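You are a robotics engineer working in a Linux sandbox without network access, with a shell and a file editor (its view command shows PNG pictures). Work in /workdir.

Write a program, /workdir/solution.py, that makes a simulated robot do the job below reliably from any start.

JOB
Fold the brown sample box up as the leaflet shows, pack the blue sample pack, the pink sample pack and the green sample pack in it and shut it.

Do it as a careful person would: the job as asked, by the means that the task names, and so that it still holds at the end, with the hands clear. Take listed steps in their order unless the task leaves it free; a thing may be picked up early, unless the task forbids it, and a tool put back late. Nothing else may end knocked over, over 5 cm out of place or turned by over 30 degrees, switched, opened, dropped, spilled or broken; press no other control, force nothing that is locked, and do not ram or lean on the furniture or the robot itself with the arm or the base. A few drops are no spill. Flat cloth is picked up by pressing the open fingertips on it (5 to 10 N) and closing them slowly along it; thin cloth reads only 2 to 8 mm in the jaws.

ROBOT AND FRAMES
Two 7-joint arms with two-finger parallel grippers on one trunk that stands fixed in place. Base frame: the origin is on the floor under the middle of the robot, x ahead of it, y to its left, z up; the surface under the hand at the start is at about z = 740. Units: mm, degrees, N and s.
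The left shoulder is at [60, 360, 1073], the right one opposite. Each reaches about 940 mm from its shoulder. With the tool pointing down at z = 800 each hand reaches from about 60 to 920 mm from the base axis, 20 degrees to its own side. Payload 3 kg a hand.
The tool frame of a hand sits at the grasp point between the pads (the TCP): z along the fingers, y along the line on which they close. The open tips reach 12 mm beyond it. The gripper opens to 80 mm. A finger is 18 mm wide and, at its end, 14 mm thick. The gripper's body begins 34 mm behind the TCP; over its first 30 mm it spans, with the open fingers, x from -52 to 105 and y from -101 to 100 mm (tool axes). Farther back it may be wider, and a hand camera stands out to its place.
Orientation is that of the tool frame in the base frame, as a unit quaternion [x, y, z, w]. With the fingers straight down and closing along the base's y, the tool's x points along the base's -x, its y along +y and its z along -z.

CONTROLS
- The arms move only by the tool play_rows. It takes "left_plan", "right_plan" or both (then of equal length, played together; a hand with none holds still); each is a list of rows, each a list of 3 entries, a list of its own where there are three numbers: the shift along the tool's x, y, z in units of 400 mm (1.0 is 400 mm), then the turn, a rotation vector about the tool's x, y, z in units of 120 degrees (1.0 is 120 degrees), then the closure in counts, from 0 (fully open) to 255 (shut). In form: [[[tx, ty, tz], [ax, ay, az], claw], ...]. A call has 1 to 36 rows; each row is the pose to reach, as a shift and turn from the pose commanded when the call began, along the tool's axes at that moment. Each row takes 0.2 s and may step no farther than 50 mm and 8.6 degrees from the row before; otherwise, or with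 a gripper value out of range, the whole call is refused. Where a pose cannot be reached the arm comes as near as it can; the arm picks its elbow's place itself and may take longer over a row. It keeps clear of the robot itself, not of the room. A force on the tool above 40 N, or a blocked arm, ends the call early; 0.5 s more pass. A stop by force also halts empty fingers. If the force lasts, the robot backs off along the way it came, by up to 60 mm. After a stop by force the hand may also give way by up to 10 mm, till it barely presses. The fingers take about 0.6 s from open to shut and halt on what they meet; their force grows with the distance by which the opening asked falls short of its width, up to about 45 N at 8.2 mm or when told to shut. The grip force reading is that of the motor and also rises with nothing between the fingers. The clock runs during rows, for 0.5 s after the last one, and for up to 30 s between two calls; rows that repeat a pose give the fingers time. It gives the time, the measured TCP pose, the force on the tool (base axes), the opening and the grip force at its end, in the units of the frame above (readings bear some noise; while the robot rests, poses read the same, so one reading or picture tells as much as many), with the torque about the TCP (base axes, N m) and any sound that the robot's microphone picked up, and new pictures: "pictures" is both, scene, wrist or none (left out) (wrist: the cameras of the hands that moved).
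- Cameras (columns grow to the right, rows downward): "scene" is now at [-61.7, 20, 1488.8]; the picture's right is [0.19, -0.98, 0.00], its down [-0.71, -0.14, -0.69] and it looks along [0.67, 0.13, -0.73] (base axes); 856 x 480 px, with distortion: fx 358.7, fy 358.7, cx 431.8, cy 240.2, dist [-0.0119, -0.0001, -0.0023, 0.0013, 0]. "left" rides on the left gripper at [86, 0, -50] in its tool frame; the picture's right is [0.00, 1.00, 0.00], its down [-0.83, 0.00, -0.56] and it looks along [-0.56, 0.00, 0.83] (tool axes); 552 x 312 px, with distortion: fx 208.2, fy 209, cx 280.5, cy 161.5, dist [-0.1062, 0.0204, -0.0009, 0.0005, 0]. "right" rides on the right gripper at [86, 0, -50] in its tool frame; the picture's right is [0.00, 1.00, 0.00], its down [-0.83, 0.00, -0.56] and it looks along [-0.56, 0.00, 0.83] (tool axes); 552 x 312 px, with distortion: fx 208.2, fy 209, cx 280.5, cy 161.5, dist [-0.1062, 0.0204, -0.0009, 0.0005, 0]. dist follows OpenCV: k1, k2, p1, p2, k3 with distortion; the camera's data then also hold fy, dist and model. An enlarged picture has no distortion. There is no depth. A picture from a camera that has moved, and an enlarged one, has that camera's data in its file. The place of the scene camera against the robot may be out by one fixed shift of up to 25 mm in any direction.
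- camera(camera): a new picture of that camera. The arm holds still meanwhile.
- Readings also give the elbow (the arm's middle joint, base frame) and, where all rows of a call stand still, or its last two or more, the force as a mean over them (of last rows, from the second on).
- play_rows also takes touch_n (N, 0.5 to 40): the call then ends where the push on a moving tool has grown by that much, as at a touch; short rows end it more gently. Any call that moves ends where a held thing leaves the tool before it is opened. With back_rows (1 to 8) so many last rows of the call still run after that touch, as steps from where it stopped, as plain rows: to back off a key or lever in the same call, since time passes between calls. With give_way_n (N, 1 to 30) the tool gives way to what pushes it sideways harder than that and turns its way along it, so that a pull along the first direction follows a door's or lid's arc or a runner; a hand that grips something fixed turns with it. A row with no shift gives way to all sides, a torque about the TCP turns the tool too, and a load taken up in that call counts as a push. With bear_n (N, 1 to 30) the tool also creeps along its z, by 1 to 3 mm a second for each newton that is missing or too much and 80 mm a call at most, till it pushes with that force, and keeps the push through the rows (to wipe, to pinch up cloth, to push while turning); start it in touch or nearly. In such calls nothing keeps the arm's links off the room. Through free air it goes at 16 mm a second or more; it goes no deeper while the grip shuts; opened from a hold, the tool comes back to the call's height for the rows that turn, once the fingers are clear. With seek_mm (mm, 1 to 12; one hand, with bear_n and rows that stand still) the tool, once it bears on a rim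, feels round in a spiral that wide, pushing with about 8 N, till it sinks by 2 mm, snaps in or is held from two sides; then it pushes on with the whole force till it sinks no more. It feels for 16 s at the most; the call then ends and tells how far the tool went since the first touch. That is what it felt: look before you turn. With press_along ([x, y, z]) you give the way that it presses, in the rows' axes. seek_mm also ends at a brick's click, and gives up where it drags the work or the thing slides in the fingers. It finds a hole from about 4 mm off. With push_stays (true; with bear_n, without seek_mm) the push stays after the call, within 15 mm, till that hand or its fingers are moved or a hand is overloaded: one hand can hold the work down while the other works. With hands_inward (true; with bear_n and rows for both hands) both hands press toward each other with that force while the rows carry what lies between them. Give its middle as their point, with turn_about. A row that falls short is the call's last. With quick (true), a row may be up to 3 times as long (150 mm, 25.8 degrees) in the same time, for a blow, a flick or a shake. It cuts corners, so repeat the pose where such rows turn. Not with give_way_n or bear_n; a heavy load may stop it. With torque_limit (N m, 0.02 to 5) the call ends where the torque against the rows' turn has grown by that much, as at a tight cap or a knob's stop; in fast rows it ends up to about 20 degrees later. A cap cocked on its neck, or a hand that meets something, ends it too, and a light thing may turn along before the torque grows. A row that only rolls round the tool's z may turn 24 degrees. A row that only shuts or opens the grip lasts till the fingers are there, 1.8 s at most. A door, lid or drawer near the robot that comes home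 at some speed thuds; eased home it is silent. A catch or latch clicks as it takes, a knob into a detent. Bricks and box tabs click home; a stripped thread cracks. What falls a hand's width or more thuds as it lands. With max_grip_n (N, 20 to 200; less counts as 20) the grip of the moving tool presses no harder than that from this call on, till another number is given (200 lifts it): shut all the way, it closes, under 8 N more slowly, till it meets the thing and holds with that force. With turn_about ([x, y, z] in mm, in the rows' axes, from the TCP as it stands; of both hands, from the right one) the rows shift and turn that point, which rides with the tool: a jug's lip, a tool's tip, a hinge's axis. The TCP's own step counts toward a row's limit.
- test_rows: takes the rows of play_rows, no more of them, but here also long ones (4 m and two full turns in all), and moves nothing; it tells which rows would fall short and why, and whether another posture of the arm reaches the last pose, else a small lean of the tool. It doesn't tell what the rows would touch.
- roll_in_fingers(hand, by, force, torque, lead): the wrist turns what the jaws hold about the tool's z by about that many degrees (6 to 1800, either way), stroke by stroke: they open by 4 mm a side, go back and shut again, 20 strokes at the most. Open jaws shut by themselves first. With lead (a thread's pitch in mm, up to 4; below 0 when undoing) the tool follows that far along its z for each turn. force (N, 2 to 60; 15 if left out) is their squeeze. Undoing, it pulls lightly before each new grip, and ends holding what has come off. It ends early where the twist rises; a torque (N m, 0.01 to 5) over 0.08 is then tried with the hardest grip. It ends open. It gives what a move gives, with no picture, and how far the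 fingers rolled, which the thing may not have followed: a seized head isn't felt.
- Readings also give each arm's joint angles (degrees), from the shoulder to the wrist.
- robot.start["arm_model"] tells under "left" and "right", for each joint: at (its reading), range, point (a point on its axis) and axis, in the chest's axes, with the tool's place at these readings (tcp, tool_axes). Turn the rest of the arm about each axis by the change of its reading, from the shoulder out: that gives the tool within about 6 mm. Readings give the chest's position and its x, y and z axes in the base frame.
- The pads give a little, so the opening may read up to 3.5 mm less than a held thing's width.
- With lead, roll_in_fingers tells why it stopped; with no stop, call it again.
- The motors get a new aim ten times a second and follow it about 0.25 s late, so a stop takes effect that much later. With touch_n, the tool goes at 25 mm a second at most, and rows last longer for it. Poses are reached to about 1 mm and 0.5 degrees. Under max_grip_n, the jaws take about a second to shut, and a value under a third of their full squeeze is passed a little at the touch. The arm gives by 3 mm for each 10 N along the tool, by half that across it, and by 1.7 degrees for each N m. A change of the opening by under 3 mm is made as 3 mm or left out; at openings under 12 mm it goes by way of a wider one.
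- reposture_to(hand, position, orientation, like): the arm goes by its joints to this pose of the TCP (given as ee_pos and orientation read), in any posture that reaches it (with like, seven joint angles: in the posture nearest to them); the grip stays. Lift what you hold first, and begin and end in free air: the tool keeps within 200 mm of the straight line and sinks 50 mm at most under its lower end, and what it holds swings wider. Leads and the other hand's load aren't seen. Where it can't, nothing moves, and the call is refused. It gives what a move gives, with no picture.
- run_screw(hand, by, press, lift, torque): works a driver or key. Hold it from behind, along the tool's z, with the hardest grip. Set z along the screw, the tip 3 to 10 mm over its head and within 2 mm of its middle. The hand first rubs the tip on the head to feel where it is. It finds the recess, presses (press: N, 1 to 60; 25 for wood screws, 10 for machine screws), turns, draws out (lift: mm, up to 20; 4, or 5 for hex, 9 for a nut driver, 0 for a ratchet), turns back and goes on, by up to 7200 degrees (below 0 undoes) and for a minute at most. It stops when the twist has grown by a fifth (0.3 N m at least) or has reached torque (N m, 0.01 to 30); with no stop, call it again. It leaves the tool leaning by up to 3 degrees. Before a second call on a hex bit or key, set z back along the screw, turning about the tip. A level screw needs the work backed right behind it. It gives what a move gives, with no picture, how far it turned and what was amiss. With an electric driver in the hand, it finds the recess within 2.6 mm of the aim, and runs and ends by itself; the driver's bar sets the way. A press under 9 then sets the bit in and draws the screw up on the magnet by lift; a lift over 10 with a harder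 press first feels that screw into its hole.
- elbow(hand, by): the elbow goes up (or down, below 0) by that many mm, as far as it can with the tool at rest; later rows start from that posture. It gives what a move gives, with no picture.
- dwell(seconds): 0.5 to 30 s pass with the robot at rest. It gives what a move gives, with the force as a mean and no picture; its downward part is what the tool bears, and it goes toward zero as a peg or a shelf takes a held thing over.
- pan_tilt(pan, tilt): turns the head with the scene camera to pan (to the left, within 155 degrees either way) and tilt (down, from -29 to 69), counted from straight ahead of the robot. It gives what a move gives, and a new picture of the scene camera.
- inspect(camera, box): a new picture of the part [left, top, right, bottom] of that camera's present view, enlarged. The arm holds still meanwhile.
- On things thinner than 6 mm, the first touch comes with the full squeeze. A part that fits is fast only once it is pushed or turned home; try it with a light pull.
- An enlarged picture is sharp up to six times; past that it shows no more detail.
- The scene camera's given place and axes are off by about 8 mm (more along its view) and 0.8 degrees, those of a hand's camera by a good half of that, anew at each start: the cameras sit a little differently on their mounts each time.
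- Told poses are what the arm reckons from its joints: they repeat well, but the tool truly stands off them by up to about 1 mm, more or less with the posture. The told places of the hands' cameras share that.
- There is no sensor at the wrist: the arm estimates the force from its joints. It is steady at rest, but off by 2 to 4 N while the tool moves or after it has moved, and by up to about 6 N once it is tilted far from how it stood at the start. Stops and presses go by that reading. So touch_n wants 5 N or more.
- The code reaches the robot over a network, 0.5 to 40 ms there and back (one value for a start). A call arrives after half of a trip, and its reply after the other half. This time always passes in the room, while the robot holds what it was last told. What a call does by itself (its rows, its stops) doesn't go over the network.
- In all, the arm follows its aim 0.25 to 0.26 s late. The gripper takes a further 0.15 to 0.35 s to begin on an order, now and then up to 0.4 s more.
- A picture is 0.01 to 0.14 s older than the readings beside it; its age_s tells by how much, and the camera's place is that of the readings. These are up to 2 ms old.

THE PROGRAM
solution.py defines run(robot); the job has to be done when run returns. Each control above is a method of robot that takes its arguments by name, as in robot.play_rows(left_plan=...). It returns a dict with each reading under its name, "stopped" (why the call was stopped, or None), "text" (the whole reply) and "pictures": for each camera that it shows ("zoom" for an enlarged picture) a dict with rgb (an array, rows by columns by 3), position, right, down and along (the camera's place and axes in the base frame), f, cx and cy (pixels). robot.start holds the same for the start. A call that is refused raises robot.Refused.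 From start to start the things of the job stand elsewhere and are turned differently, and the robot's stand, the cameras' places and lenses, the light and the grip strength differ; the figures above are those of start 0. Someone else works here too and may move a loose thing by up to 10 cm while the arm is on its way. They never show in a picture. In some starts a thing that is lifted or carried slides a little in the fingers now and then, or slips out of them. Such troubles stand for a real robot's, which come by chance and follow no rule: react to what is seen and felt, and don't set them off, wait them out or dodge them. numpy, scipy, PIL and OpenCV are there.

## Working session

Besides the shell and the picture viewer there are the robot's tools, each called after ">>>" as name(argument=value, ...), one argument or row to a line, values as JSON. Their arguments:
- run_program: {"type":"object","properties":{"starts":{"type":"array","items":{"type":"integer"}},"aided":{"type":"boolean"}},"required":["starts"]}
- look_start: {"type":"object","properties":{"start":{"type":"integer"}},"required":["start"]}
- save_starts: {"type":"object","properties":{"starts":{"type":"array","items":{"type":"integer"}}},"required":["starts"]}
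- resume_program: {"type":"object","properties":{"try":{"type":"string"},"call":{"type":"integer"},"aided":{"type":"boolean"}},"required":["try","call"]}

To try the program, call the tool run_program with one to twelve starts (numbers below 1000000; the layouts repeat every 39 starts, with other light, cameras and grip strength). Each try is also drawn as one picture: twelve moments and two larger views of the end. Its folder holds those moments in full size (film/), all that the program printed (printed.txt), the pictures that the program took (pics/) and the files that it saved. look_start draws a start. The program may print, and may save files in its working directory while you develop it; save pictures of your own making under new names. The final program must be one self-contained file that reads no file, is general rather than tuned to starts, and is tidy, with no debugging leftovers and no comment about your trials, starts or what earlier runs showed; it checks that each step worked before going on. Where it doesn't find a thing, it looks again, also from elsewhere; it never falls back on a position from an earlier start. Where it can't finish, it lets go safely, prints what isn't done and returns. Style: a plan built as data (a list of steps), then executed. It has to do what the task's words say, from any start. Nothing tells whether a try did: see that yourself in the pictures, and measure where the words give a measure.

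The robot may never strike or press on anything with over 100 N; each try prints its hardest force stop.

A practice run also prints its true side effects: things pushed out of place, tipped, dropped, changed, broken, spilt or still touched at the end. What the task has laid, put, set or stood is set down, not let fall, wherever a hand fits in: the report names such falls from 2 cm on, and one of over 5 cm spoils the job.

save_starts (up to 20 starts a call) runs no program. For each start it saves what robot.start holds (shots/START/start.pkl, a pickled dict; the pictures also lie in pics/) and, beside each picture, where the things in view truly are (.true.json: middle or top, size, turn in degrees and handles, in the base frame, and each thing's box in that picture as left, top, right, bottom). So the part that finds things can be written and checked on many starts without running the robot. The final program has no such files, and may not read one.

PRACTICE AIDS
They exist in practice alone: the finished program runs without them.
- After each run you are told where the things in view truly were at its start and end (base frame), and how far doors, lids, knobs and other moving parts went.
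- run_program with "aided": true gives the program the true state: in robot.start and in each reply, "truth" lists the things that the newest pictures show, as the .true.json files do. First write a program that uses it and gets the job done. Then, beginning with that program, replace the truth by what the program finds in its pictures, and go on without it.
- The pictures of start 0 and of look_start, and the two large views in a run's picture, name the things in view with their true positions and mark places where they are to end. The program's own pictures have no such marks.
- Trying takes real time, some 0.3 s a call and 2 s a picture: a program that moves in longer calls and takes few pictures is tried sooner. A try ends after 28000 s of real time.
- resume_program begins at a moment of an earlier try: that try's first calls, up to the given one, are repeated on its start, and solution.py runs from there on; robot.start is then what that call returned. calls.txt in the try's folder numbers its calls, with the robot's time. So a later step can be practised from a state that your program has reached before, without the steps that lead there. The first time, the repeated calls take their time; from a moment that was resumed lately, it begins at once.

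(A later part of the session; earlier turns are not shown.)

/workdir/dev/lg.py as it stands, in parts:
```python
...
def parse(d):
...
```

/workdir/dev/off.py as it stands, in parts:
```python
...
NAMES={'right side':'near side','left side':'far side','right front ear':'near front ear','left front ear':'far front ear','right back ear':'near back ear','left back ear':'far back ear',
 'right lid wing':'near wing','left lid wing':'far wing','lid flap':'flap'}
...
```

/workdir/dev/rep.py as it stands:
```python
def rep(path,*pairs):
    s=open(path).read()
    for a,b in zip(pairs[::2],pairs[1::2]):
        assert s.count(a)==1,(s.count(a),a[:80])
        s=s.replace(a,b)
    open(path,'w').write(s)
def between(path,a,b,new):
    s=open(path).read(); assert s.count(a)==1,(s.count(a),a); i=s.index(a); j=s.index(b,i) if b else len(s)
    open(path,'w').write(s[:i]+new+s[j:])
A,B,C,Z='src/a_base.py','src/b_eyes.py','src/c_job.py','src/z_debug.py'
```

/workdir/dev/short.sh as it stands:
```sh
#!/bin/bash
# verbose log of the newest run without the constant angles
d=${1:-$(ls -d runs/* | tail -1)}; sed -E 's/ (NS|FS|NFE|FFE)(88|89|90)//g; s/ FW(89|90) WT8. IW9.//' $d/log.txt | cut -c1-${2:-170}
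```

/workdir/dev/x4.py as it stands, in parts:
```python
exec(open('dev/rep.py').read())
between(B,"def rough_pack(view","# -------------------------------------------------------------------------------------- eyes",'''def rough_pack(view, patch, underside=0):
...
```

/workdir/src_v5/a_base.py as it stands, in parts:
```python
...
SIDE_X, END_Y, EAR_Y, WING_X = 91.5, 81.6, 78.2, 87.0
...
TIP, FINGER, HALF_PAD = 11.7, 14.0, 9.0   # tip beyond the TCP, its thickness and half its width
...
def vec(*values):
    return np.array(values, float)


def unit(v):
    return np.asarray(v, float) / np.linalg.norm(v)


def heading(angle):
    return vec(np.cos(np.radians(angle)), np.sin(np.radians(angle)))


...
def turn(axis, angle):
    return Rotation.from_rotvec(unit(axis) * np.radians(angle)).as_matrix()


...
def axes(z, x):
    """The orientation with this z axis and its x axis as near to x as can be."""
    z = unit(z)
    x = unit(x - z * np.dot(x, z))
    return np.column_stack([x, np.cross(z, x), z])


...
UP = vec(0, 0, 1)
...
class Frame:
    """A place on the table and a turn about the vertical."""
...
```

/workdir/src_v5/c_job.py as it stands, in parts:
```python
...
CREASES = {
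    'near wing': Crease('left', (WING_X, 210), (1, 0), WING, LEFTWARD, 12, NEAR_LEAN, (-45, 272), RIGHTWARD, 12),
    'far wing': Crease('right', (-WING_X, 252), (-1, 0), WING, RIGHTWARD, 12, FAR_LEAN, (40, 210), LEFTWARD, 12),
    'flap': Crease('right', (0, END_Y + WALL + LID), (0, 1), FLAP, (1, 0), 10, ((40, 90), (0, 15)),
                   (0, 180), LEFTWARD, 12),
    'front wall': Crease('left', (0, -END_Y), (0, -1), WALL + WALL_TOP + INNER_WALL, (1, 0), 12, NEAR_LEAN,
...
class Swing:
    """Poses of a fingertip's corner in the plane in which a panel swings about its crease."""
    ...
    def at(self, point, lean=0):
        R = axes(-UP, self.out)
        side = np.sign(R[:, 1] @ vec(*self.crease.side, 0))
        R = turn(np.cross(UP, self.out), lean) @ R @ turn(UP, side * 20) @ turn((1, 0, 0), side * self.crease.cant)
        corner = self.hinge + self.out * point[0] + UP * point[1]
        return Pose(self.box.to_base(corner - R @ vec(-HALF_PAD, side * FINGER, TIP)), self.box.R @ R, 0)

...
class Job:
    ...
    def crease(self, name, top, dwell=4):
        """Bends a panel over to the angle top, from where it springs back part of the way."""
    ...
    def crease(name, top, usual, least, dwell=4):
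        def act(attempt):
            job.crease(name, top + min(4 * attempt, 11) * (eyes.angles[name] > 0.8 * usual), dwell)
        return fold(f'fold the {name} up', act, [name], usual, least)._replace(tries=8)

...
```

```bash
cd /workdir && cat dev/e1.py; diff <(sed -n '/^CREASES/,/^}/p' src_v4/c_job.py) <(sed -n '/^CREASES/,/^}/p' src/c_job.py)
```

```text
exec(open('dev/lg.py').read())
np.set_printoptions(precision=1,suppress=True)
for key,ab in (('near side','NS'),('far side','FS'),('lift the front','FW'),('near wing','NW'),('far wing','FW'),('flap','F')):
  print(key)
  for d in sorted(glob.glob(f'runs/{sys.argv[1]}*')):
    for s in parse(d):
        if key in s['what'] and s['rows']:
            R=s['rows']; 
            for i in range(2,len(R)):
                h=[h for h in 'LR' if h in R[i]]
                if len(h)==1 and R[i][h[0]][0][2]>35 and h[0] in R[i-1]:
                    h=h[0]; ang=re.findall(r' '+ab+r'(\d+)',R[i]['txt']); 
                    print('  ',d[-2:],s['k'],h,R[i-1][h][1],'top',R[i][h][1],ang[-1:] ,R[i].get('box',0)-R[0].get('box',0)); break
2,3c2,3
<     'near wing': Crease('left', (WING_X, 188), (1, 0), WING, LEFTWARD, 12, NEAR_LEAN, (-45, 265), RIGHTWARD, 12),
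<     'far wing': Crease('right', (-WING_X, 250), (-1, 0), WING, RIGHTWARD, 12, FAR_LEAN, (35, 180), LEFTWARD, 12),
---
>     'near wing': Crease('left', (WING_X, 210), (1, 0), WING, LEFTWARD, 12, NEAR_LEAN, (-45, 272), RIGHTWARD, 12),
>     'far wing': Crease('right', (-WING_X, 252), (-1, 0), WING, RIGHTWARD, 12, FAR_LEAN, (40, 210), LEFTWARD, 12),
5c5
<                    (0, 170), LEFTWARD, 12),
---
>                    (0, 180), LEFTWARD, 12),
```

```bash
cd /workdir && cat dev/off.py; cat dev/lg.py; python3 dev/e1.py 091 | sed -n '/near wing/,$p' | cut -c1-120
```

```text
import pickle,glob,time,sys,os
os.chdir('/workdir')
exec(open('src/a_base.py').read()); exec(open('src/b_eyes.py').read())
HINGES=list(PANELS)
np.set_printoptions(precision=1,suppress=True,linewidth=200)
NAMES={'right side':'near side','left side':'far side','right front ear':'near front ear','left front ear':'far front ear','right back ear':'near back ear','left back ear':'far back ear',
 'right lid wing':'near wing','left lid wing':'far wing','lid flap':'flap'}
ab=lambda n:''.join(w[0] for w in n.split()).upper()
def load(run):
    R=[]
    for f in sorted(glob.glob(glob.glob(f'runs/{run}')[0]+'/p*.pkl')):
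        d=pickle.load(open(f,'rb')); d['cam']=list(d['pictures'])[0]; R.append(d)
    return R
def pic(d):
    c=dict(d['pictures'][d['cam']]); c['rgb']=cv2.imdecode(c['rgb'],1); return c
def tbox(d): b=d['truth']['brown sample box']; return Frame(*b['centre'][:2],b['yaw'])
def tang(d):
    o=dict.fromkeys(HINGES,0.)
    for n,t in d['truth'].items():
        if 'now' in t: n=n.replace('brown sample box ',''); o[NAMES.get(n,n)]=t['now']
    return o
def parked(d): return all(np.linalg.norm(d['aim'][h][0]-rest_pose(h,0).p)<2 for h in HANDS)
def err(a,b): return vec(a.x-b.x,a.y-b.y,wrap(a.yaw-b.yaw))
FLAT=dict.fromkeys(HINGES,0.)
def calib(R,verbose=False):
    cams={'scene':Camera((15,.8)),'left':Camera((4,.45)),'right':Camera((4,.45))}; cams['zoom']=cams['scene']
    S=[d for d in R if d['step']=='start']
    wide=View(pic([d for d in S if d['cam']=='scene'][-1]),cams['scene'])
    wide.camera.tint=np.median(wide.tint,axis=(0,1))-ROOM_TINT
    b,sc=search_table(wide,FLAT,Frame(600,-100,180),np.arange(0,360,3.))
    views=[];blanks=[]
    for d in [[d for d in S if d['cam']=='zoom'][-1]]+[d for d in S if d['cam'] in HANDS]:
        v=View(pic(d),cams[d['cam']]); v.learn_tint(solids(placed_panels(b,FLAT))); bb,s=search_table(v,FLAT,b,b.yaw+np.arange(-4,5,1.))
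        v.camera.tint=np.median(v.tint[v.covered(solids(placed_panels(bb,FLAT)))>0],0)-TINTS['card']
        views.append(v); blanks.append(bb)
        if verbose: print(d['cam'],round(s,2),err(bb,tbox(S[-1])),v.camera.tint*100)
    b=calibrate(views,blanks)
    if verbose: print('calib',err(b,tbox(S[-1])),*[cams[k].error for k in ('scene','left','right')])
    return cams,b,views
def overlay(d,v,box,angles,im=None,col=(0,255,0)):
    if im is None:
        c=pic(d); im=c['rgb']
        if 'dist' in c: im=cv2.undistort(im,v.K,c['dist'])
        im=np.ascontiguousarray(im[...,::-1])
    pl=placed_panels(box,angles); m=v.covered(solids(pl)); e=cv2.morphologyEx(m,cv2.MORPH_GRADIENT,np.ones((2,2),'u1'))>0; im[e]=col
    p,f=visible_cut_edges(pl,v.eye)
    for u in v.project(p[f>0.1][::2]): cv2.circle(im,(int(round(u[0])),int(round(u[1]))),0,(0,0,255),-1)
    return im

GRIP_HEIGHT=7.5
LATCHED={'front wall':90,'wall top':87,'inner wall':93,'near side':89,'far side':89,'near front ear':90,'far front ear':90}
def shapes_for(step):
    for k,v in {'near side':[{'near side':78}],'far side':[{'far side':78}],'front ears':[{'near front ear':80,'far front ear':80}],'fold the back ears':[{'near back ear':80,'far back ear':80}],
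      'lift the front':[{'front wall':21}],'inner wall':[LATCHED,{'front wall':51,'wall top':42,'inner wall':63}],'press the back':[{'near back ear':88,'far back ear':88}],'near wing':[{'near wing':88}],'far wing':[{'far wing':88}],
      'flap':[{'flap':54}],'back wall':[{'back wall':38}],'shut':[{'back wall':88,'lid':93,'flap':85}]}.items():
        if k in step: return v
    return []
class FakeArms:
    def __init__(s): s.q={}
    def call(s,control,camera=None,**kw):
        k='zoom' if control=='inspect' else camera; return {'pictures':{k:pic(s.q[k])}}
    def park(s,*a): pass
    def travel(s,*a): raise Trouble('would look round')
    def measured(s,h): r=s.q[h]['read']; return Pose(vec(*r[h+'_ee_pos']),Rotation.from_quat(r[h+'_orientation']).as_matrix(),0)
def tpack(d,c): t=d['truth'][c+' sample pack']; return Pack(*t['centre'][:2],t['yaw'],t['centre'][2]-TABLE-9)
def perr(a,b): return f"({a.x-b.x:.0f},{a.y-b.y:.0f},{wrap(a.yaw-b.yaw,180):.0f},z{a.underside-b.underside:.0f})"
import re,glob,sys,numpy as np
def parse(d):
    steps=[]
    for l in open(d+'/log.txt'):
        m=re.match(r'(\d+) t(\d+) (.*?)( #\d)?( <-.*)? *$',l)
        if m: steps.append(dict(n=int(m[1]),what=m[3].strip(),k=m[4] or '',rows=[],notes=[])); continue
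        if not steps: continue
        m=re.match(r'      (\d+) (.*)',l)
        if m:
            r=dict(n=int(m[1]),txt=m[2])
            for h,p,f,w in re.findall(r'([LR])\[(.*?)\] f\[(.*?)\] w([\d.]+)',m[2]): r[h]=(np.array(p.split(),float),np.array(f.split(),float),float(w))
            b=re.search(r'box\((-?\d+),(-?\d+),(\d+)',m[2])
            if b: r['box']=np.array(b.groups(),float)
            steps[-1]['rows'].append(r)
        else: steps[-1]['notes'].append(l.strip())
    return steps
near wing
   40  L [ 8.1 -0.   1.6] top [ 9.6 -2.8  2.7] ['52'] [  3. -13.   0.]
   42  L [ 9.2 -1.5  2.7] top [10.1 -6.8  4.7] ['51'] [  4. -12.  -1.]
   43  L [ 9.5 -2.9  0.5] top [ 8.4 -5.3  4. ] ['55'] [  2. -12.   0.]
   44  L [ 8.6 -3.2  1.3] top [ 7.4 -4.4  5.2] ['53'] [  4. -13.  -1.]
   45  L [10.6 -3.5  0.8] top [ 9.5 -3.1  2.6] ['54'] [  2. -13.  -1.]
   46  L [10.  -1.4  5.1] top [ 8.1 -3.3  4.4] ['53'] [  2. -13.   0.]
   47  L [11.2 -1.   4.2] top [ 8.8 -2.6  3. ] ['51'] [  4. -12.   0.]
   49  L [ 8.3 -2.1  2.1] top [ 8.5 -4.3  3.3] ['53'] [  4. -13.   0.]
   51  L [ 8.8 -1.1  0.3] top [ 7.2 -4.   2.9] ['56'] [  4. -12.   0.]
   54  L [11.2 -2.1  4. ] top [10.  -5.   3.9] ['51'] [  3. -12.   0.]
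   59  L [10.8 -3.1  1.9] top [10.4 -2.5  5.3] ['56'] [  3. -13.  -1.]
far wing
   40  R [-15.4   1.1  -1.2] top [-0.   2.1 -0.9] ['89'] [ 2. -2. -1.]
   40  #2 R [-18.3   2.6  -1.8] top [-0.1  0.8 -1.4] ['89'] [ 3. -2.  0.]
   40  #3 R [-19.    2.5  -0.8] top [ 0.8  0.8 -1.9] ['89'] [ 1. -1.  0.]
   40  #4 R [-16.1   3.2  -0.3] top [-1.4 -0.4 -1.8] ['89'] [ 2. -2. -1.]
   40  #5 R [-17.2   2.6  -1.1] top [-9.6  6.2  2.9] ['57'] [ 2. -2. -1.]
   42  R [-14.8   0.9   1.9] top [-8.8  4.1  5.3] ['57'] [ 1. -2.  0.]
   43  R [-16.9   0.8  -0.4] top [-7.5  3.8  4.5] ['58'] [ 1. -1. -1.]
   44  R [-20.8   2.5  -1.9] top [-1.3  1.3 -1.3] ['89'] [ 2. -2. -1.]
   44  #2 R [-20.1   2.3  -0.8] top [-1.7  1.1 -1.3] ['89'] [ 1. -2.  0.]
   44  #3 R [-20.    3.9  -1.3] top [-10.4   5.4   5. ] ['58'] [ 0. -2.  0.]
   45  R [-17.4  -0.    0. ] top [-2.   0.3  0.6] ['89'] [ 1. -2.  0.]
   45  #2 R [-17.    1.2  -0.5] top [-9.9  4.5  4.5] ['57'] [ 2. -2. -1.]
   46  R [-18.4   1.2   0. ] top [-1.2  0.7  0.2] ['89'] [ 2. -2. -1.]
   46  #2 R [-16.5   0.1  -0.6] top [-9.1  0.6  4.6] ['57'] [ 1. -1.  0.]
   47  R [-18.7   1.1  -0.8] top [-7.8  1.8  3.3] ['58'] [ 1. -2. -1.]
   49  R [-15.2  -0.1  -1.5] top [-9.4  2.6  2.7] ['58'] [ 1. -2. -1.]
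   51  R [-13.6   1.2  -1.3] top [-6.3  2.5  3.8] ['58'] [ 1. -2.  0.]
   54  R [-15.8   2.3  -1.5] top [-9.9  6.5  4.2] ['57'] [ 0. -2. -1.]
   59  R [-16.9  -0.4   0.8] top [-7.5  2.3  5.2] ['58'] [ 2. -2.  0.]
flap
   40  R [ 3.4 11.1  3.9] top [4.1 9.  4.1] ['57'] [ 1. -1.  0.]
   42  R [ 1.5 10.   6.1] top [1.9 8.1 7.4] ['57'] [0. 0. 0.]
   43  R [ 1.9 12.8  4.9] top [ 1.4 10.6  6.3] ['56'] [1. 0. 0.]
   44  R [ 2.5 10.9  2.5] top [-1.8  9.1  4.4] ['57'] [1. 0. 0.]
   45  R [ 1.2 15.5  5.8] top [ 1.7 10.7  7.5] ['57'] [ 1. -1.  0.]
   46  R [ 0.8 13.1  3.7] top [0.1 9.4 5.9] ['57'] [ 0. -1.  0.]
   47  R [ 0.8 11.1  3.3] top [0.5 8.5 5.3] ['55'] [1. 0. 0.]
   49  R [-0.5 13.6  2.9] top [-0.9 10.2  6.3] ['58'] [0. 0. 0.]
   51  R [ 2.4 14.1  3.4] top [3.7 9.4 6.1] ['57'] [ 0. -1.  0.]
   54  R [ 3.6 17.7  4.9] top [ 0.3 10.4  7.6] ['57'] [0. 0. 0.]
   59  R [ 2.2 13.2  2.5] top [2.4 8.5 7.5] ['59'] [  0. -12.   0.]
```

```bash
cd /workdir && python3 - <<'E'
exec(open('dev/rep.py').read())
rep('dev/off.py',"def tbox(d): b=d['truth']['brown sample box']; return Frame(*b['centre'][:2],b['yaw'])",
"def tbox(d):\n    b=d['truth']['brown sample box']; tip=b.get('tilt') or 0\n    return Frame(*(vec(*b['centre'])-turn(UP,b['yaw'])@vec(0,END_Y*(1-heading(tip)[0]),0))[:2],b['yaw'])",
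"        if 'now' in t: n=n.replace('brown sample box ',''); o[NAMES.get(n,n)]=t['now']\n    return o",
"        if 'now' in t: n=n.replace('brown sample box ',''); o[NAMES.get(n,n)]=t['now']\n    tip=d['truth']['brown sample box'].get('tilt') or 0; o['floor']=tip; o['back wall']-=tip\n    return o")
E
./mr 091_start40 228 'far wing' "SPLIT=[9,40]; UNTIL='flap'"; sed -n 222,232p runs/091_start40/calls.txt
```

```text
state of call 228
222 435.9 s play_rows
223 440.5 s play_rows
224 444.4 s play_rows
225 447.5 s reposture_to
226 448.3 s reposture_to
227 448.3 s camera
228 449.6 s inspect
229 456.0 s play_rows
230 456.1 s inspect
231 458.7 s play_rows
232 462.2 s play_rows
```

>>> resume_program(
  try="091_start40",
  call=228,
  aided=true,
)

```text
start 40: the program ran to its end; ended at 633 s after 109 calls; force stops 0; side effects: none; picture: runs/092_start40/film.png
truly, at the start (base frame, mm): brown sample box middle [727.0, -223.0, 741.0], turned 174.0 degrees; blue sample pack middle [622.0, 193.0, 749.0], turned -117.0 degrees; brown sample box inside top [727.0, -224.0, 743.0], turned 174.0 degrees; pink sample pack middle [755.0, 189.0, 749.0], turned 67.0 degrees; green sample pack middle [857.0, 241.0, 749.0], turned 100.0 degrees; brown sample box right side middle [612.0, -210.0, 741.0], turned to 0.0 degrees (shut 90.0, open 0.0); brown sample box right back ear middle [601.0, -315.0, 741.0], turned to 0.0 degrees (shut 90.0, open 0.0); brown sample box right front ear middle [623.0, -103.0, 741.0], turned to -0.0 degrees (shut 90.0, open 0.0); brown sample box back wall middle [715.0, -328.0, 741.0], turned to -0.0 degrees (shut 90.0, open 0.0); brown sample box right lid wing middle [599.0, -419.0, 741.0], turned to 0.0 degrees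 (shut 90.0, open 0.0); brown sample box front wall middle [738.0, -117.0, 741.0], turned to -0.0 degrees (shut 90.0, open 0.0); brown sample box wall top middle [741.0, -90.0, 741.0], turned to -0.0 degrees (shut 90.0, open 0.0); brown sample box lid middle [704.0, -428.0, 741.0], turned to 0.0 degrees (shut 90.0, open 0.0); brown sample box inner wall middle [744.0, -63.0, 741.0], turned to 0.0 degrees (shut 90.0, open 0.0); brown sample box left side middle [842.0, -235.0, 741.0], turned to 0.0 degrees (shut 90.0, open 0.0); brown sample box left back ear middle [830.0, -340.0, 741.0], turned to 0.0 degrees (shut 90.0, open 0.0)
truly, at the end (base frame, mm): brown sample box middle [618.0, -56.0, 783.0], turned 175.0 degrees; blue sample pack middle [624.0, 238.0, 749.0], turned -90.0 degrees; brown sample box inside top [618.0, -59.0, 784.0], turned 175.0 degrees; pink sample pack middle [755.0, 189.0, 749.0], turned 67.0 degrees; green sample pack middle [857.0, 241.0, 749.0], turned 100.0 degrees; brown sample box lid flap middle [593.0, -346.0, 742.0], turned to 1.3 degrees (shut 90.0, open 0.0); brown sample box right lid wing middle [514.0, -246.0, 760.0], turned to 90.8 degrees (shut 90.0, open 0.0); brown sample box lid middle [601.0, -250.0, 742.0], turned to -0.3 degrees (shut 90.0, open 0.0); brown sample box left lid wing middle [687.0, -261.0, 760.0], turned to 92.1 degrees (shut 90.0, open 0.0); brown sample box right back ear middle [546.0, -130.0, 764.0], turned to 89.6 degrees (shut 90.0, open 0.0); brown sample box back wall middle [610.0, -150.0, 742.0], turned to 30.9 degrees (shut 90.0, open 0.0); brown sample box left back ear middle [676.0, -143.0, 763.0], turned to 84.8 degrees (shut 90.0, open 0.0)
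truly, parts that move: brown sample box right side turns from 90 (shut) to 0 (open) degrees: 0 at the start, 0 to 136.5 on the way, 88.9 at the end; brown sample box right back ear turns from 90 (shut) to 0 (open) degrees: 0 at the start, -4 to 171.9 on the way, 89.6 at the end; brown sample box right front ear turns from 90 (shut) to 0 (open) degrees: -0 at the start, -4.1 to 138.2 on the way, 89.6 at the end; brown sample box back wall turns from 90 (shut) to 0 (open) degrees: -0 at the start, -1.2 to 36.1 on the way, 30.9 at the end; brown sample box right lid wing turns from 90 (shut) to 0 (open) degrees: 0 at the start, -1.4 to 157 on the way, 90.8 at the end; brown sample box front wall turns from 90 (shut) to 0 (open) degrees: -0 at the start, -2.4 to 90.9 on the way, 89.4 at the end; brown sample box wall top turns from 90 (shut) to 0 (open) degrees: -0 at the start, -0.4 to 87.8 on the way, 85.1 at the end; brown sample box lid turns from 90 (shut) to 0 (open) degrees: 0 at the start, -0.9 to 11 on the way, -0.3 at the end
fold the far wing up: the fingertip has slipped off the edge
fold the far wing up: the fingertip has slipped off the edge
fold the far wing up: the fingertip has slipped off the edge
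Not done: fold the flap up; set the tray down; set the tray well on the table; pack the blue pack; pack the pink pack; make room for the green pack; pack the green pack; leave room for the wings; shut the lid
```

```bash
cd /workdir && dev/short.sh runs/092_start40 150 | head -42; grep -v '^      ' runs/092_start40/log.txt | cut -c1-200
```

```text
edge 534 left 400 station 614 -40 box(608,-57,179,t31) NBE90 FBE85 NW91 BW31  b(-11,-295,9,-89) p(-143,-249,9,68) g(-244,-302,9,-79) err(-1.8,-0.5,0.2
4 t451 fold the far wing up 
      5 L[40.9 169.1 127.1] f[-0.5 1.2 1.5] w0.0 g20 box(608,-57,179,t31) NBE90 FBE85 WT85 NW91 BW31
      7 L[40.7 221.4 22.7] f[0.6 2.3 1.6] w0.0 g20 box(608,-57,179,t31) NBE90 FBE85 WT85 IW94 NW91 BW31
      8 R[-144.6 244.1 19.4] f[0.9 -1.2 -2.5] w0.0 g22 box(608,-57,179,t31) NBE90 FBE85 WT85 IW94 NW91 BW31
      9 L[39.5 221.6 16.1] f[2.1 -3.3 12.7] w0.0 g20 R[-144.2 244.8 14.6] f[2.0 0.3 1.0] w0.0 g22 box(609,-58,179,t31) NBE90 FBE85 WT85 IW94 NW91 BW31
      10 L[39.6 221.3 15.6] f[2.3 -4.8 17.8] w0.0 g20 box(609,-58,179,t31) NBE90 FBE85 WT85 IW94 NW91 BW31
      11 L[39.5 221.4 15.1] f[4.4 -7.0 23.3] w0.0 g20 box(609,-58,179,t31) NBE90 FBE85 WT85 IW94 NW91 BW31
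      12 L[39.5 221.4 15.1] f[4.2 -6.9 23.4] w0.0 g20 box(609,-58,179,t31) NBE90 FBE85 WT85 IW94 NW91 BW31
      13 L[39.5 221.5 15.1] f[5.1 -8.1 25.0] w0.0 g20 box(609,-58,179,t31) NBE90 FBE85 WT85 IW94 NW91 BW31
      14 R[-144.1 244.8 14.6] f[0.3 0.5 -1.3] w0.0 g22 box(609,-58,179,t31) NBE90 FBE85 WT85 IW94 NW91 BW31
      15 R[-143.0 244.4 14.5] f[-0.0 1.1 -1.1] w0.0 g22 box(609,-58,179,t31) NBE90 FBE85 WT85 IW94 NW91 BW31
      16 R[-140.9 244.1 14.5] f[-1.0 -0.1 -1.3] w0.0 g22 box(609,-58,179,t31) NBE90 FBE85 WT85 IW94 NW91 BW31
      17 R[-140.1 244.1 14.6] f[-6.1 -2.4 -2.6] w0.0 g22 box(609,-58,179,t31) NBE90 FBE85 WT85 IW94 NW91 BW31
      18 R[-137.8 246.2 16.2] f[-16.0 1.3 -2.2] w0.0 g22 box(610,-59,179,t31) NBE90 FBE85 WT85 IW94 NW91 FW2 BW31
      19 R[-136.7 247.1 18.6] f[-19.5 3.7 -2.4] w0.0 g21 box(610,-59,178,t31) NBE90 FBE85 WT85 IW94 NW91 FW6 BW31
      20 R[-136.3 246.9 20.8] f[-19.3 4.5 -1.5] w0.0 g22 box(610,-59,178,t31) NBE90 FBE85 WT85 IW94 NW91 FW9 BW31
      21 R[-135.1 246.9 21.7] f[-13.7 4.5 -4.1] w0.0 g22 box(610,-59,178,t31) NBE90 FBE85 WT85 IW94 NW91 FW11 BW31
      22 R[-135.0 247.0 22.9] f[-14.6 4.2 -3.6] w0.0 g22 box(610,-59,178,t31) NBE90 FBE85 WT85 IW94 NW91 FW12 BW31
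      23 R[-130.0 244.9 24.4] f[-1.1 1.1 -1.9] w0.0 g22 box(610,-59,178,t31) NBE90 FBE85 WT85 IW94 NW91 BW31
      24 R[-130.1 244.4 26.4] f[-1.6 0.3 -2.1] w0.0 g22 box(610,-59,178,t31) NBE90 FBE85 WT85 IW94 NW91 BW31
      25 R[-129.7 244.4 27.7] f[-1.6 0.2 -1.5] w0.0 g22 box(610,-59,178,t31) NBE90 FBE85 WT85 IW94 NW91 BW31
      26 R[-129.2 244.3 29.4] f[-1.5 -0.0 -1.3] w0.0 g22 box(610,-59,178,t31) NBE90 FBE85 WT85 IW94 NW91 BW31
      27 R[-127.9 244.2 30.9] f[-1.6 0.1 -1.7] w0.0 g22 box(610,-59,178,t31) NBE90 FBE85 WT85 IW94 NW91 BW31
      28 R[-127.2 244.9 32.6] f[-2.7 0.7 -2.4] w0.0 g22 box(610,-59,178,t31) NBE90 FBE85 WT85 IW94 NW91 BW31
      29 R[-126.4 244.5 34.2] f[-1.7 -0.0 -1.1] w0.0 g22 box(610,-59,178,t31) NBE90 FBE85 WT85 IW94 NW91 BW31
      30 R[-125.3 244.3 35.8] f[-1.7 -0.2 0.2] w0.0 g22 box(610,-59,178,t31) NBE90 FBE85 WT85 IW94 NW91 BW31
      31 R[-124.8 243.9 37.2] f[-2.2 0.3 -0.4] w0.0 g22 box(610,-59,178,t31) NBE90 FBE85 WT85 IW94 NW91 BW31
      32 R[-123.4 244.8 37.9] f[-2.4 -0.1 -0.2] w0.0 g22 box(610,-59,178,t31) NBE90 FBE85 WT85 IW94 NW91 BW31
      33 R[-122.4 244.3 39.8] f[-1.7 1.1 -0.7] w0.0 g22 box(610,-59,178,t31) NBE90 FBE85 WT85 IW94 NW91 BW31
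      34 R[-121.0 244.1 40.1] f[-1.2 0.9 -0.8] w0.0 g22 box(610,-59,178,t31) NBE90 FBE85 WT85 IW94 NW91 BW31
      35 R[-120.3 244.8 41.8] f[-1.3 0.8 -1.1] w0.0 g22 box(610,-59,178,t31) NBE90 FBE85 WT85 IW94 NW91 BW31
      36 R[-118.8 244.9 42.6] f[-1.1 0.6 -0.1] w0.0 g22 box(610,-59,178,t31) NBE90 FBE85 WT85 IW94 NW91 BW31
      37 R[-117.5 244.0 43.9] f[-1.5 0.7 -1.5] w0.0 g22 box(610,-59,178,t31) NBE90 FBE85 WT85 IW94 NW91 BW31
      38 R[-116.0 244.2 44.7] f[-1.8 0.5 -1.3] w0.0 g22 box(610,-59,178,t31) NBE90 FBE85 WT85 IW94 NW91 BW31
   TROUBLE the fingertip has slipped off the edge
      39 R[-111.2 255.9 104.5] f[-0.5 0.9 -2.6] w0.0 g22 box(610,-60,178,t31) NBE90 FBE85 WT85 IW94 NW91 BW31
      40 L[39.9 208.7 59.6] f[0.1 1.9 0.2] w0.0 g20 box(610,-56,178,t31) NBE90 FBE85 WT85 IW94 NW91 BW31
      41 R[-111.6 256.6 229.6] f[-0.8 0.2 -1.2] w0.0 g22 box(610,-56,178,t31) NBE90 FBE85 WT85 IW94 NW91 BW31
      42 R[-32.4 321.9 230.4] f[0.6 0.7 -0.8] w0.0 g22 box(610,-56,178,t31) NBE90 FBE85 WT85 IW94 NW91 BW31
      43 R[49.1 389.0 229.1] f[0.4 -0.1 -3.3] w0.0 g21 box(610,-56,178,t31) NBE90 FBE85 WT85 IW94 NW91 BW31
      44 R[130.0 455.4 229.5] f[0.8 -0.3 -0.8] w0.0 g22 box(610,-56,178,t31) NBE90 FBE85 WT85 IW94 NW91 BW31
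edge 534 left 400 station 614 -40 box(608,-57,179,t31) NBE90 FBE85 NW91 BW31  b(-11,-295,9,-89) p(-143,-249,9,68) g(-244,-302,9,-79) err(-1.8,-0.5,0.2) 
4 t451 fold the far wing up 
   TROUBLE the fingertip has slipped off the edge
50 t504 fold the far wing up #2 <- box(610,-56,178,t31) NS89 FS89 NFE90 NBE90 FBE85 WT85 IW94 NW91 BW31 err(-2.5,-1.1,0.2) 
   TROUBLE the fingertip has slipped off the edge
70 t544 fold the far wing up #3 <- box(612,-56,177,t31) NS89 FS89 NFE90 NBE90 FBE85 WT85 IW94 NW91 BW31 err(-2.9,-0.4,0.5) 
   TROUBLE the fingertip has slipped off the edge
89 t581 fold the far wing up #4 <- box(614,-54,176,t31) NS89 FS89 NFE90 NBE90 FBE85 WT85 IW94 NW91 BW31 err(-2.9,-0.9,0.8) 
    ok box(618,-56,175,t31) NS89 FS89 NFE90 NBE90 FBE85 WT85 IW94 NW91 FW92 BW31  err(-2.8,-1.1,0.2) 
end 109
```

```bash
cd /workdir && cat > /tmp/t.py <<'E'
exec(open('src/a_base.py').read()); exec(open('src/b_eyes.py').read()); exec(open('src/c_job.py').read())
np.set_printoptions(precision=2,suppress=True)
box=Frame(610,-57,180)
for n in ('near wing','far wing','flap','front wall'):
    s=Swing(box,CREASES[n])
    for lean in (0,10):
        p=s.at((39.5,0),lean); R=box.R.T@p.R
        side=np.sign(axes(-UP,s.out)[:,1]@vec(*s.crease.side,0))
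        e=R@unit(vec(0,side*0.33,-1))
        print(n,lean,'up-axis',-R[:,2],'edge (with taper) out-slope deg',np.degrees(np.arctan2(e@s.out,e[2])).round(1),'corners z',[(R@vec(a*HALF_PAD,b*FINGER,TIP))[2].round(1) for a in(-1,1) for b in (-1,1)],'out',[(R@vec(a*HALF_PAD,b*FINGER,TIP)@s.out).round(1) for a in(-1,1) for b in (-1,1)])
E
python3 /tmp/t.py; grep -A12 "fold the near wing" runs/091_start40/log.txt | sed -E 's/ (NS|FS|NFE|FFE)(88|89|90)//g; s/ FW(89|90) WT8. IW9.//' | cut -c1-150; ls dev
```

```text
near wing 0 up-axis [-0.07 -0.2   0.98] edge (with taper) out-slope deg -11.3 corners z [np.float64(-8.5), np.float64(-14.4), np.float64(-8.5), np.float64(-14.4)] out [np.float64(-2.9), np.float64(-12.3), np.float64(14.0), np.float64(4.6)]
near wing 10 up-axis [ 0.1  -0.2   0.98] edge (with taper) out-slope deg -1.3 corners z [np.float64(-7.9), np.float64(-12.0), np.float64(-10.8), np.float64(-14.9)] out [np.float64(-4.4), np.float64(-14.6), np.float64(12.3), np.float64(2.0)]
far wing 0 up-axis [0.07 0.2  0.98] edge (with taper) out-slope deg -11.3 corners z [np.float64(-8.5), np.float64(-14.4), np.float64(-8.5), np.float64(-14.4)] out [np.float64(-2.9), np.float64(-12.3), np.float64(14.0), np.float64(4.6)]
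far wing 10 up-axis [-0.1   0.2   0.98] edge (with taper) out-slope deg -1.3 corners z [np.float64(-7.9), np.float64(-12.0), np.float64(-10.8), np.float64(-14.9)] out [np.float64(-4.4), np.float64(-14.6), np.float64(12.3), np.float64(2.0)]
flap 0 up-axis [ 0.16 -0.06  0.98] edge (with taper) out-slope deg -10.4 corners z [np.float64(-9.1), np.float64(-14.0), np.float64(-9.1), np.float64(-14.0)] out [np.float64(-3.0), np.float64(-12.5), np.float64(13.9), np.float64(4.4)]
flap 10 up-axis [0.16 0.11 0.98] edge (with taper) out-slope deg -0.4 corners z [np.float64(-8.4), np.float64(-11.6), np.float64(-11.4), np.float64(-14.5)] out [np.float64(-4.6), np.float64(-14.7), np.float64(12.1), np.float64(1.9)]
front wall 0 up-axis [0.2  0.07 0.98] edge (with taper) out-slope deg -11.3 corners z [np.float64(-14.4), np.float64(-8.5), np.float64(-14.4), np.float64(-8.5)] out [np.float64(-12.3), np.float64(-2.9), np.float64(4.6), np.float64(14.0)]
front wall 10 up-axis [ 0.2  -0.1   0.98] edge (with taper) out-slope deg -1.3 corners z [np.float64(-12.0), np.float64(-7.9), np.float64(-14.9), np.float64(-10.8)] out [np.float64(-14.6), np.float64(-4.4), np.float64(2.0), np.float64(12.3)]
204 t390 fold the near wing up 
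      205 R[-45.3 181.9 177.3] f[-1.0 0.5 -0.3] w0.0 g22 box(606,-43,179) NBE90 FBE86 BW36
      207 R[-44.5 260.9 23.6] f[-1.5 1.3 -1.9] w0.0 g22 box(606,-55,179,t31) NBE90 FBE85 BW31
      208 L[144.8 217.9 20.0] f[-0.3 2.6 0.9] w0.0 g20 box(606,-55,179,t31) NBE90 FBE85 BW31
      209 L[144.8 217.1 13.2] f[-0.5 2.0 1.9] w0.0 g19 R[-44.6 260.9 15.8] f[3.7 1.1 12.8] w0.0 g22 box(606,-56,179,t31) NBE90 FBE85 BW31
      210 R[-44.6 261.1 15.0] f[5.7 1.7 19.3] w0.0 g22 box(606,-56,179,t31) NBE90 FBE85 BW31
      211 R[-44.6 261.1 15.0] f[6.0 1.6 19.9] w0.0 g22 box(606,-56,179,t31) NBE90 FBE85 BW31
      212 R[-44.7 261.1 14.9] f[6.7 1.7 22.0] w0.0 g22 box(606,-56,179,t31) NBE90 FBE85 BW31
      213 L[135.6 217.3 12.5] f[6.5 0.6 0.8] w0.0 g20 box(606,-56,179,t31) NBE90 FBE85 BW31
      214 L[134.6 217.5 12.3] f[8.1 -0.0 1.6] w0.0 g20 box(607,-56,179,t31) NBE90 FBE85 BW31
      215 L[118.0 217.8 44.4] f[9.6 -2.8 2.7] w0.0 g19 box(609,-56,179,t31) NBE90 FBE85 NW52 BW31
      216 L[140.7 217.6 18.0] f[-1.6 2.2 1.9] w0.0 g20 box(609,-56,179,t31) NBE90 FBE85 NW22 BW31
      217 L[74.3 217.9 22.4] f[0.5 0.0 6.2] w0.0 g19 box(609,-56,179,t31) NBE90 FBE85 NW156 BW31
col.py
e1.py
e10.py
e11.py
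e12.py
e13.py
e14.py
e15.py
e16.py
e17.py
e18.py
e19.py
e2.py
e20.py
e21.py
e22.py
e23.py
e24.py
e25.py
e26.py
e27.py
e28.py
e29.py
e3.py
e30.py
e31.py
e32.py
e33.py
e4.py
e5.py
e6.py
e7.py
e8.py
e9.py
lay.pkl
lay.py
lg.py
lib0.py
lib1.py
lib2.py
off.py
rep.py
short.sh
t1.py
v1.py
v10.py
v11.py
v2.py
v3.py
v4.py
v5.py
v6.py
v7.py
v8.py
v9.py
x1.py
x2.py
x3.py
x4.py
xh.py
```

```bash
cd /workdir && for r in 077 081; do python3 dev/e1.py $r | sed -n '/far wing/,/flap/p' | cut -c1-120; done; python3 dev/e1.py 091 | sed -n '/far side/,/lift/p' | cut -c1-120;  python3 dev/e1.py 081 | sed -n '/far side/,/lift/p' | cut -c1-120; diff <(sed -n '/def raise_edge/,/def crease/p' src_v4/c_job.py) <(sed -n '/def raise_edge/,/def crease/p' src/c_job.py)
```

```text
far wing
   00  R [-15.2   2.4  -0.1] top [-8.9  6.4  5.3] ['57'] [ 1. -2. -1.]
   02  R [-16.9   3.5  -0.3] top [-9.2  6.3  5.7] ['58'] [ 2. -2. -1.]
   14  R [-16.7   3.9  -0.6] top [-7.7  5.9  4.3] ['59'] [ 1. -2. -1.]
   16  R [-12.3   1.6  -0.8] top [-7.9  5.4  3.9] ['57'] [ 2. -2. -1.]
   78  R [-13.9   1.9  -0.3] top [-8.9  5.   4. ] ['57'] [ 2. -2. -1.]
   87  R [-15.5   1.9   1.1] top [-9.1  3.2  2.4] ['56'] [ 2. -2. -1.]
   89  R [-15.1   3.2   0. ] top [-10.    5.5   5. ] ['57'] [ 1. -2. -1.]
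   91  R [-14.7   1.3   1.2] top [-7.4  3.3  6.6] ['56'] [ 1. -1. -1.]
   92  R [-15.3   1.4  -0.9] top [-9.9  5.   4.2] ['58'] [ 2. -2. -1.]
   95  R [-16.    3.6   0.5] top [-7.4  5.5  5.5] ['57'] [ 1. -2. -1.]
   97  R [-14.8   3.9   0.1] top [-6.5  6.5  5. ] ['57'] [ 1. -1. -1.]
flap
far wing
   04  R [-16.2   4.6   0.8] top [-9.3  6.   5.4] ['57'] [ 1. -2. -1.]
   07  R [-15.6   2.1  -1.3] top [-7.1  5.6  1.6] ['56'] [ 1. -2.  0.]
   09  R [-16.4   4.4   2.7] top [-8.8  6.5  7. ] ['57'] [ 2. -2. -1.]
   13  R [-15.6   1.7  -0.1] top [-8.4  5.8  2.8] ['57'] [ 2. -3. -1.]
   15  R [-15.7   4.7   0.4] top [-8.9  8.8  5.5] ['57'] [ 2. -2. -1.]
   06  R [-13.9  -1.   -0.3] top [-8.8  3.2  4.8] ['57'] [ 3. -2. -1.]
   22  R [-15.2   2.7   1.5] top [-8.6  4.2  6. ] ['55'] [ 1. -2. -1.]
   28  R [-14.8   4.5   1. ] top [-9.1  5.5  4.8] ['58'] [ 2. -3. -1.]
   31  R [-13.2   3.7  -0.5] top [-8.5  5.6  3.1] ['57'] [ 1. -3. -1.]
   40  R [-12.3   2.2   1.1] top [-8.5  5.6  4.2] ['57'] [ 2. -3. -1.]
   41  R [-13.7   2.2   0.6] top [-8.   3.2  4.9] ['56'] [ 2. -2. -1.]
   94  R [-13.8   2.1  -0.1] top [-7.2  4.6  3.8] ['59'] [ 2. -2.  0.]
flap
far side
   40  R [-13.3   1.3  -0.1] top [-6.   3.2  2.7] ['58'] [-1. -2. -1.]
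   41  R [-15.2   0.6  -0.5] top [-8.   3.1  3.7] ['57'] [-1. -1. -1.]
   42  R [-15.5  -0.7   0.4] top [-8.4  1.9  5.1] ['59'] [-1. -1. -1.]
   43  R [-12.2   0.3   1.8] top [-1.2  0.1  0.2] [] [-1. -1. -1.]
   43  #2 R [-15.    2.    0.8] top [-8.2  4.6  4.3] ['58'] [-1. -1. -1.]
   44  R [-11.3   2.2   0.3] top [-0.9  2.3 -2.2] [] [-1. -1.  0.]
   44  #2 R [-13.1   2.1  -1.3] top [-7.6  4.4  2.5] ['57'] [-1. -2. -1.]
   45  R [-14.  -1.  -1.] top [-10.2   6.6   6.2] ['58'] [-2. -1. -1.]
   46  R [-15.6   1.1  -0.7] top [-9.3  3.9  3. ] ['59'] [-1. -1. -1.]
   47  R [-13.   -0.1  -1. ] top [-6.8  1.5  5.7] ['59'] [-1. -1. -1.]
   49  R [-14.9  -1.   -0.7] top [-8.5  1.8  4.7] ['58'] [ 0. -1. -1.]
   51  R [-11.    0.5  -0.3] top [-5.4  4.9  2.5] ['57'] [ 0. -1. -1.]
   54  R [-13.2   2.1   1.1] top [-7.9  6.9  4.9] ['58'] [-1. -1. -1.]
   59  R [-12.3  -4.5   6.7] top [-9.  -0.5  6.1] ['55'] [5. 0. 0.]
lift the front
far side
   04  R [-15.2   0.8   0.1] top [-6.5  3.2  4.2] ['59'] [-2. -2. -1.]
   07  R [-11.9  -0.7  -1.5] top [-7.9  3.4  0.8] ['56'] [-1. -1. -1.]
   09  R [-15.3   1.1   0. ] top [-8.9  2.5  5.9] ['58'] [-2. -1. -1.]
   13  R [-14.2  -0.5   0.2] top [-8.3  3.4  2.5] ['57'] [-1. -1. -1.]
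   15  R [-15.9   1.1   1.8] top [-8.6  3.4  5.8] ['58'] [-2. -2. -1.]
   06  R [-10.   -3.6   0.5] top [-7.7  1.9  3.1] ['56'] [-1. -2. -1.]
   22  R [-12.8   0.2   0.1] top [-9.3  4.4  4.5] ['57'] [-1. -1.  0.]
   28  R [-16.1   0.7  -0.2] top [-8.6  4.9  4.6] ['59'] [-1. -2. -1.]
   31  R [-12.1   1.9   0.6] top [-6.4  4.1  1.7] ['58'] [-1. -2. -1.]
   40  R [-13.1  -0.4   0.6] top [-7.6  3.1  7. ] ['58'] [-1. -1. -1.]
   41  R [-14.5  -0.6   2.1] top [-8.2  2.5  5.6] ['57'] [-1. -2. -1.]
   94  R [-14.    0.3  -1.1] top [-6.7  3.5  4.4] ['59'] [-1. -1. -1.]
lift the front
1c1
<     def raise_edge(self, swing, holder, hold, top):
---
>     def raise_edge(self, swing, top):
8c8
<         lifter, start = crease.lifter, crease.length + 6
---
>         lifter, holder, hold, start = crease.lifter, other(crease.lifter), holding(swing.box, crease), crease.length + 6
10,11c10,11
<         self.approach({holder: hold.raised(6), lifter: swing.at((start, 4))})
<         free, arms.holder = arms.force(holder), holder
---
>         self.close_in(crease, swing.at((start, 4)))
>         free = arms.force(holder)
```

```bash
cd /workdir && cat > dev/e34.py <<'E'
exec(open('dev/lg.py').read())
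np.set_printoptions(precision=1,suppress=True)
for d in sorted(glob.glob(f'runs/{sys.argv[1]}*')):
    for s in parse(d):
        if sys.argv[2] in s['what'] and s['rows']:
            R=[r for r in s['rows'] if 'R' in r]
            for i in range(2,len(R)):
                if R[i]['R'][0][2]>35 and R[i-1]['R'][0][2]<18:
                    Ls=[r for r in s['rows'] if 'L' in r and r['n']<R[i]['n']]
                    print(d[-2:],'SLIP' if any('slipped' in n for n in s['notes']) else 'ok  ',*[f"({r['R'][0][0]:.1f},{r['R'][0][1]:.1f},{r['R'][0][2]:.1f}|{r['R'][1][0]:.0f},{r['R'][1][2]:.0f})" for r in R[:i] if r['R'][0][2]<21],'hold',Ls[-1]['L'][1]); break
E
python3 dev/e34.py 081 'far wing'; python3 dev/e34.py 091 'far wing'
```

```text
04 ok   (-144.9,241.9,19.6|0,1) (-144.5,241.9,14.8|1,6) (-139.6,242.4,14.8|-4,3) (-136.6,244.4,14.8|-14,1) (-135.3,245.4,15.0|-16,1) hold [ 4.2 -7.5 23.3]
07 ok   (-145.4,242.0,19.3|-2,-1) (-144.8,242.2,14.5|0,3) (-139.3,242.6,14.7|-4,0) (-137.0,244.2,15.3|-16,-1) hold [ 7.5 -5.9 23.3]
09 ok   (-144.5,242.4,20.0|0,1) (-144.6,242.5,14.5|-1,6) (-139.3,242.1,14.8|-5,3) (-136.5,244.6,15.4|-13,2) (-135.3,245.2,15.5|-16,3) hold [ 3.9 -5.4 22.5]
13 ok   (-144.7,243.0,19.4|-1,1) (-144.7,242.4,14.9|0,5) (-138.3,242.3,14.7|-3,1) (-135.8,244.2,15.3|-12,-1) (-134.6,245.2,15.9|-16,-0) hold [ 3.8 -7.6 22.8]
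15 ok   (-144.1,242.4,20.2|-0,1) (-145.1,242.2,14.9|1,5) (-139.2,242.6,14.7|-1,2) (-136.2,243.8,14.9|-12,1) (-134.7,245.1,15.0|-16,0) hold [ 4.7 -7.2 22.3]
06 ok   (-145.1,241.9,19.3|-0,1) (-145.2,242.2,15.2|2,6) (-138.9,242.3,15.3|-2,1) (-135.7,243.8,15.7|-10,1) (-134.5,244.9,16.6|-14,-0) hold [ 5.1 -4.6 22.2]
22 ok   (-144.6,242.2,19.9|-1,0) (-144.4,242.2,14.7|0,5) (-139.5,242.5,14.6|-6,3) (-137.3,244.2,14.7|-15,2) hold [ 3.5 -6.3 23.9]
28 ok   (-144.8,243.1,19.3|-0,0) (-144.6,243.0,14.7|1,5) (-140.2,242.6,14.7|-6,1) (-137.0,245.4,15.8|-15,1) hold [ 7.2 -5.4 24.3]
31 ok   (-144.7,242.1,20.0|1,2) (-144.5,242.1,13.9|2,2) (-138.6,241.9,14.3|-2,-0) (-136.1,243.4,14.7|-12,-0) (-134.7,244.1,15.0|-13,-0) hold [ 6.7 -4.2 21.3]
40 ok   (-144.4,242.0,19.6|1,1) (-145.1,242.0,14.9|2,4) (-140.0,241.4,14.9|-3,1) (-137.3,244.1,15.3|-12,1) hold [ 1.7 -3.6 22.6]
41 ok   (-144.4,243.0,19.7|-0,2) (-144.4,242.6,14.9|2,5) (-139.6,242.5,15.1|-3,0) (-137.1,244.4,16.3|-14,1) hold [ 3.  -5.  22.6]
94 ok   (-144.9,242.4,19.7|1,-0) (-144.6,242.3,14.8|2,4) (-139.8,242.0,14.8|-5,2) (-137.2,244.4,15.6|-14,-0) hold [ 3.9 -7.1 24.2]
40 SLIP (-144.8,244.0,19.4|1,-1) (-144.8,244.6,14.5|2,3) (-140.7,244.1,15.0|-6,-0) (-138.2,246.4,16.2|-15,-1) hold [ 5.6 -8.1 22.8]
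40 SLIP (-144.7,243.9,19.9|1,0) (-144.4,244.5,14.6|2,4) (-140.5,244.1,14.6|-6,-1) (-137.8,246.4,16.1|-18,-2) hold [ 7.8 -4.3 22.4]
40 SLIP (-144.1,244.5,20.3|-1,1) (-145.1,244.8,14.4|-1,4) (-140.6,244.3,14.7|-8,0) (-138.0,246.3,15.5|-19,-1) hold [ 6.9 -4.2 23.5]
40 SLIP (-144.5,244.0,19.9|1,-0) (-144.8,244.6,14.5|2,4) (-140.1,244.4,14.7|-7,0) (-137.9,246.1,15.3|-16,-0) hold [ 5.  -6.8 23.6]
40 ok   (-145.5,243.8,20.1|0,-2) (-144.9,244.6,14.6|0,4) (-140.1,244.0,14.7|-9,-1) (-137.6,246.5,15.4|-17,-1) hold [ 5.2 -6.6 21.8]
42 ok   (-145.1,243.8,19.3|2,1) (-145.0,244.3,14.7|2,7) (-139.4,244.4,15.0|-2,4) (-137.1,245.3,15.8|-15,2) hold [ 7.6 -9.7 22.7]
43 ok   (-145.1,245.2,20.2|0,1) (-144.9,245.1,14.9|1,6) (-140.0,244.9,14.9|-5,2) (-137.7,246.1,17.0|-17,-0) hold [ 6.6 -5.3 23.1]
44 SLIP (-144.2,244.0,19.4|-2,-1) (-144.8,244.8,14.7|1,5) (-139.1,244.3,14.7|-5,-1) (-136.7,245.7,15.3|-17,-1) (-135.7,246.7,15.3|-21,-2) hold [ 4.9 -5.6 22.4]
44 SLIP (-145.1,244.2,19.4|-0,-1) (-144.6,244.5,14.8|-1,4) (-139.1,243.9,14.8|-5,1) (-136.7,245.4,16.0|-17,-1) (-136.2,245.9,16.0|-20,-1) hold [  5.9 -10.   22.1]
44 ok   (-145.2,244.3,20.0|-1,-1) (-144.6,244.6,14.7|-2,2) (-139.2,244.6,14.6|-5,-0) (-136.8,245.8,15.5|-15,-2) (-135.5,246.8,15.4|-20,-1) hold [ 5.4 -9.5 21. ]
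45 SLIP (-144.9,244.2,19.3|-0,2) (-144.9,244.7,14.3|1,8) (-140.3,244.6,14.3|-6,2) (-137.7,245.8,15.2|-17,0) hold [ 7.4 -6.1 22.3]
45 ok   (-144.5,243.9,19.6|-3,-0) (-144.4,244.4,13.9|-1,5) (-139.6,244.1,14.3|-6,1) (-137.4,245.4,14.8|-17,-0) hold [ 6.4 -7.9 22.5]
46 SLIP (-145.1,245.0,20.1|-0,-0) (-144.6,244.8,14.9|-0,4) (-138.9,245.0,14.8|-3,1) (-136.3,245.4,15.5|-16,-1) (-135.5,246.2,16.0|-18,0) hold [ 6.2 -3.4 23.7]
46 ok   (-145.0,245.1,19.3|-1,0) (-145.0,245.2,15.0|-0,5) (-138.9,244.9,14.8|-1,1) (-136.4,244.6,15.1|-12,-1) (-135.3,245.3,16.0|-16,-1) hold [ 6.9 -4.9 24.8]
47 ok   (-145.0,244.4,19.1|1,0) (-144.8,244.5,15.4|2,7) (-139.5,243.9,15.5|-2,1) (-136.7,245.4,16.3|-15,-1) (-136.0,246.1,16.4|-19,-1) hold [ 4.3 -7.7 22.2]
49 ok   (-145.2,244.0,19.5|-1,0) (-145.1,244.5,14.7|-0,3) (-138.7,244.0,14.7|-0,2) (-136.1,244.1,14.6|-11,-1) (-135.1,245.5,15.2|-15,-2) hold [ 8.8 -8.6 22. ]
51 ok   (-145.3,244.1,19.5|1,0) (-144.7,244.5,14.8|1,2) (-139.2,244.3,15.0|-0,-0) (-135.8,244.2,15.0|-10,-2) (-134.7,245.0,15.5|-14,-1) hold [ 4.5 -9.2 22.3]
54 ok   (-145.1,244.4,20.0|0,0) (-145.2,244.4,15.0|2,4) (-139.1,243.5,14.7|-3,2) (-136.4,244.0,15.0|-13,-3) (-135.3,245.5,15.2|-16,-2) hold [ 3.9 -9.9 23.3]
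59 ok   (-144.7,244.3,19.8|-0,2) (-144.3,244.7,15.4|0,6) (-139.4,244.5,15.5|-4,3) (-137.2,245.3,16.7|-17,1) hold [ 7.1 -7.  22.8]
```

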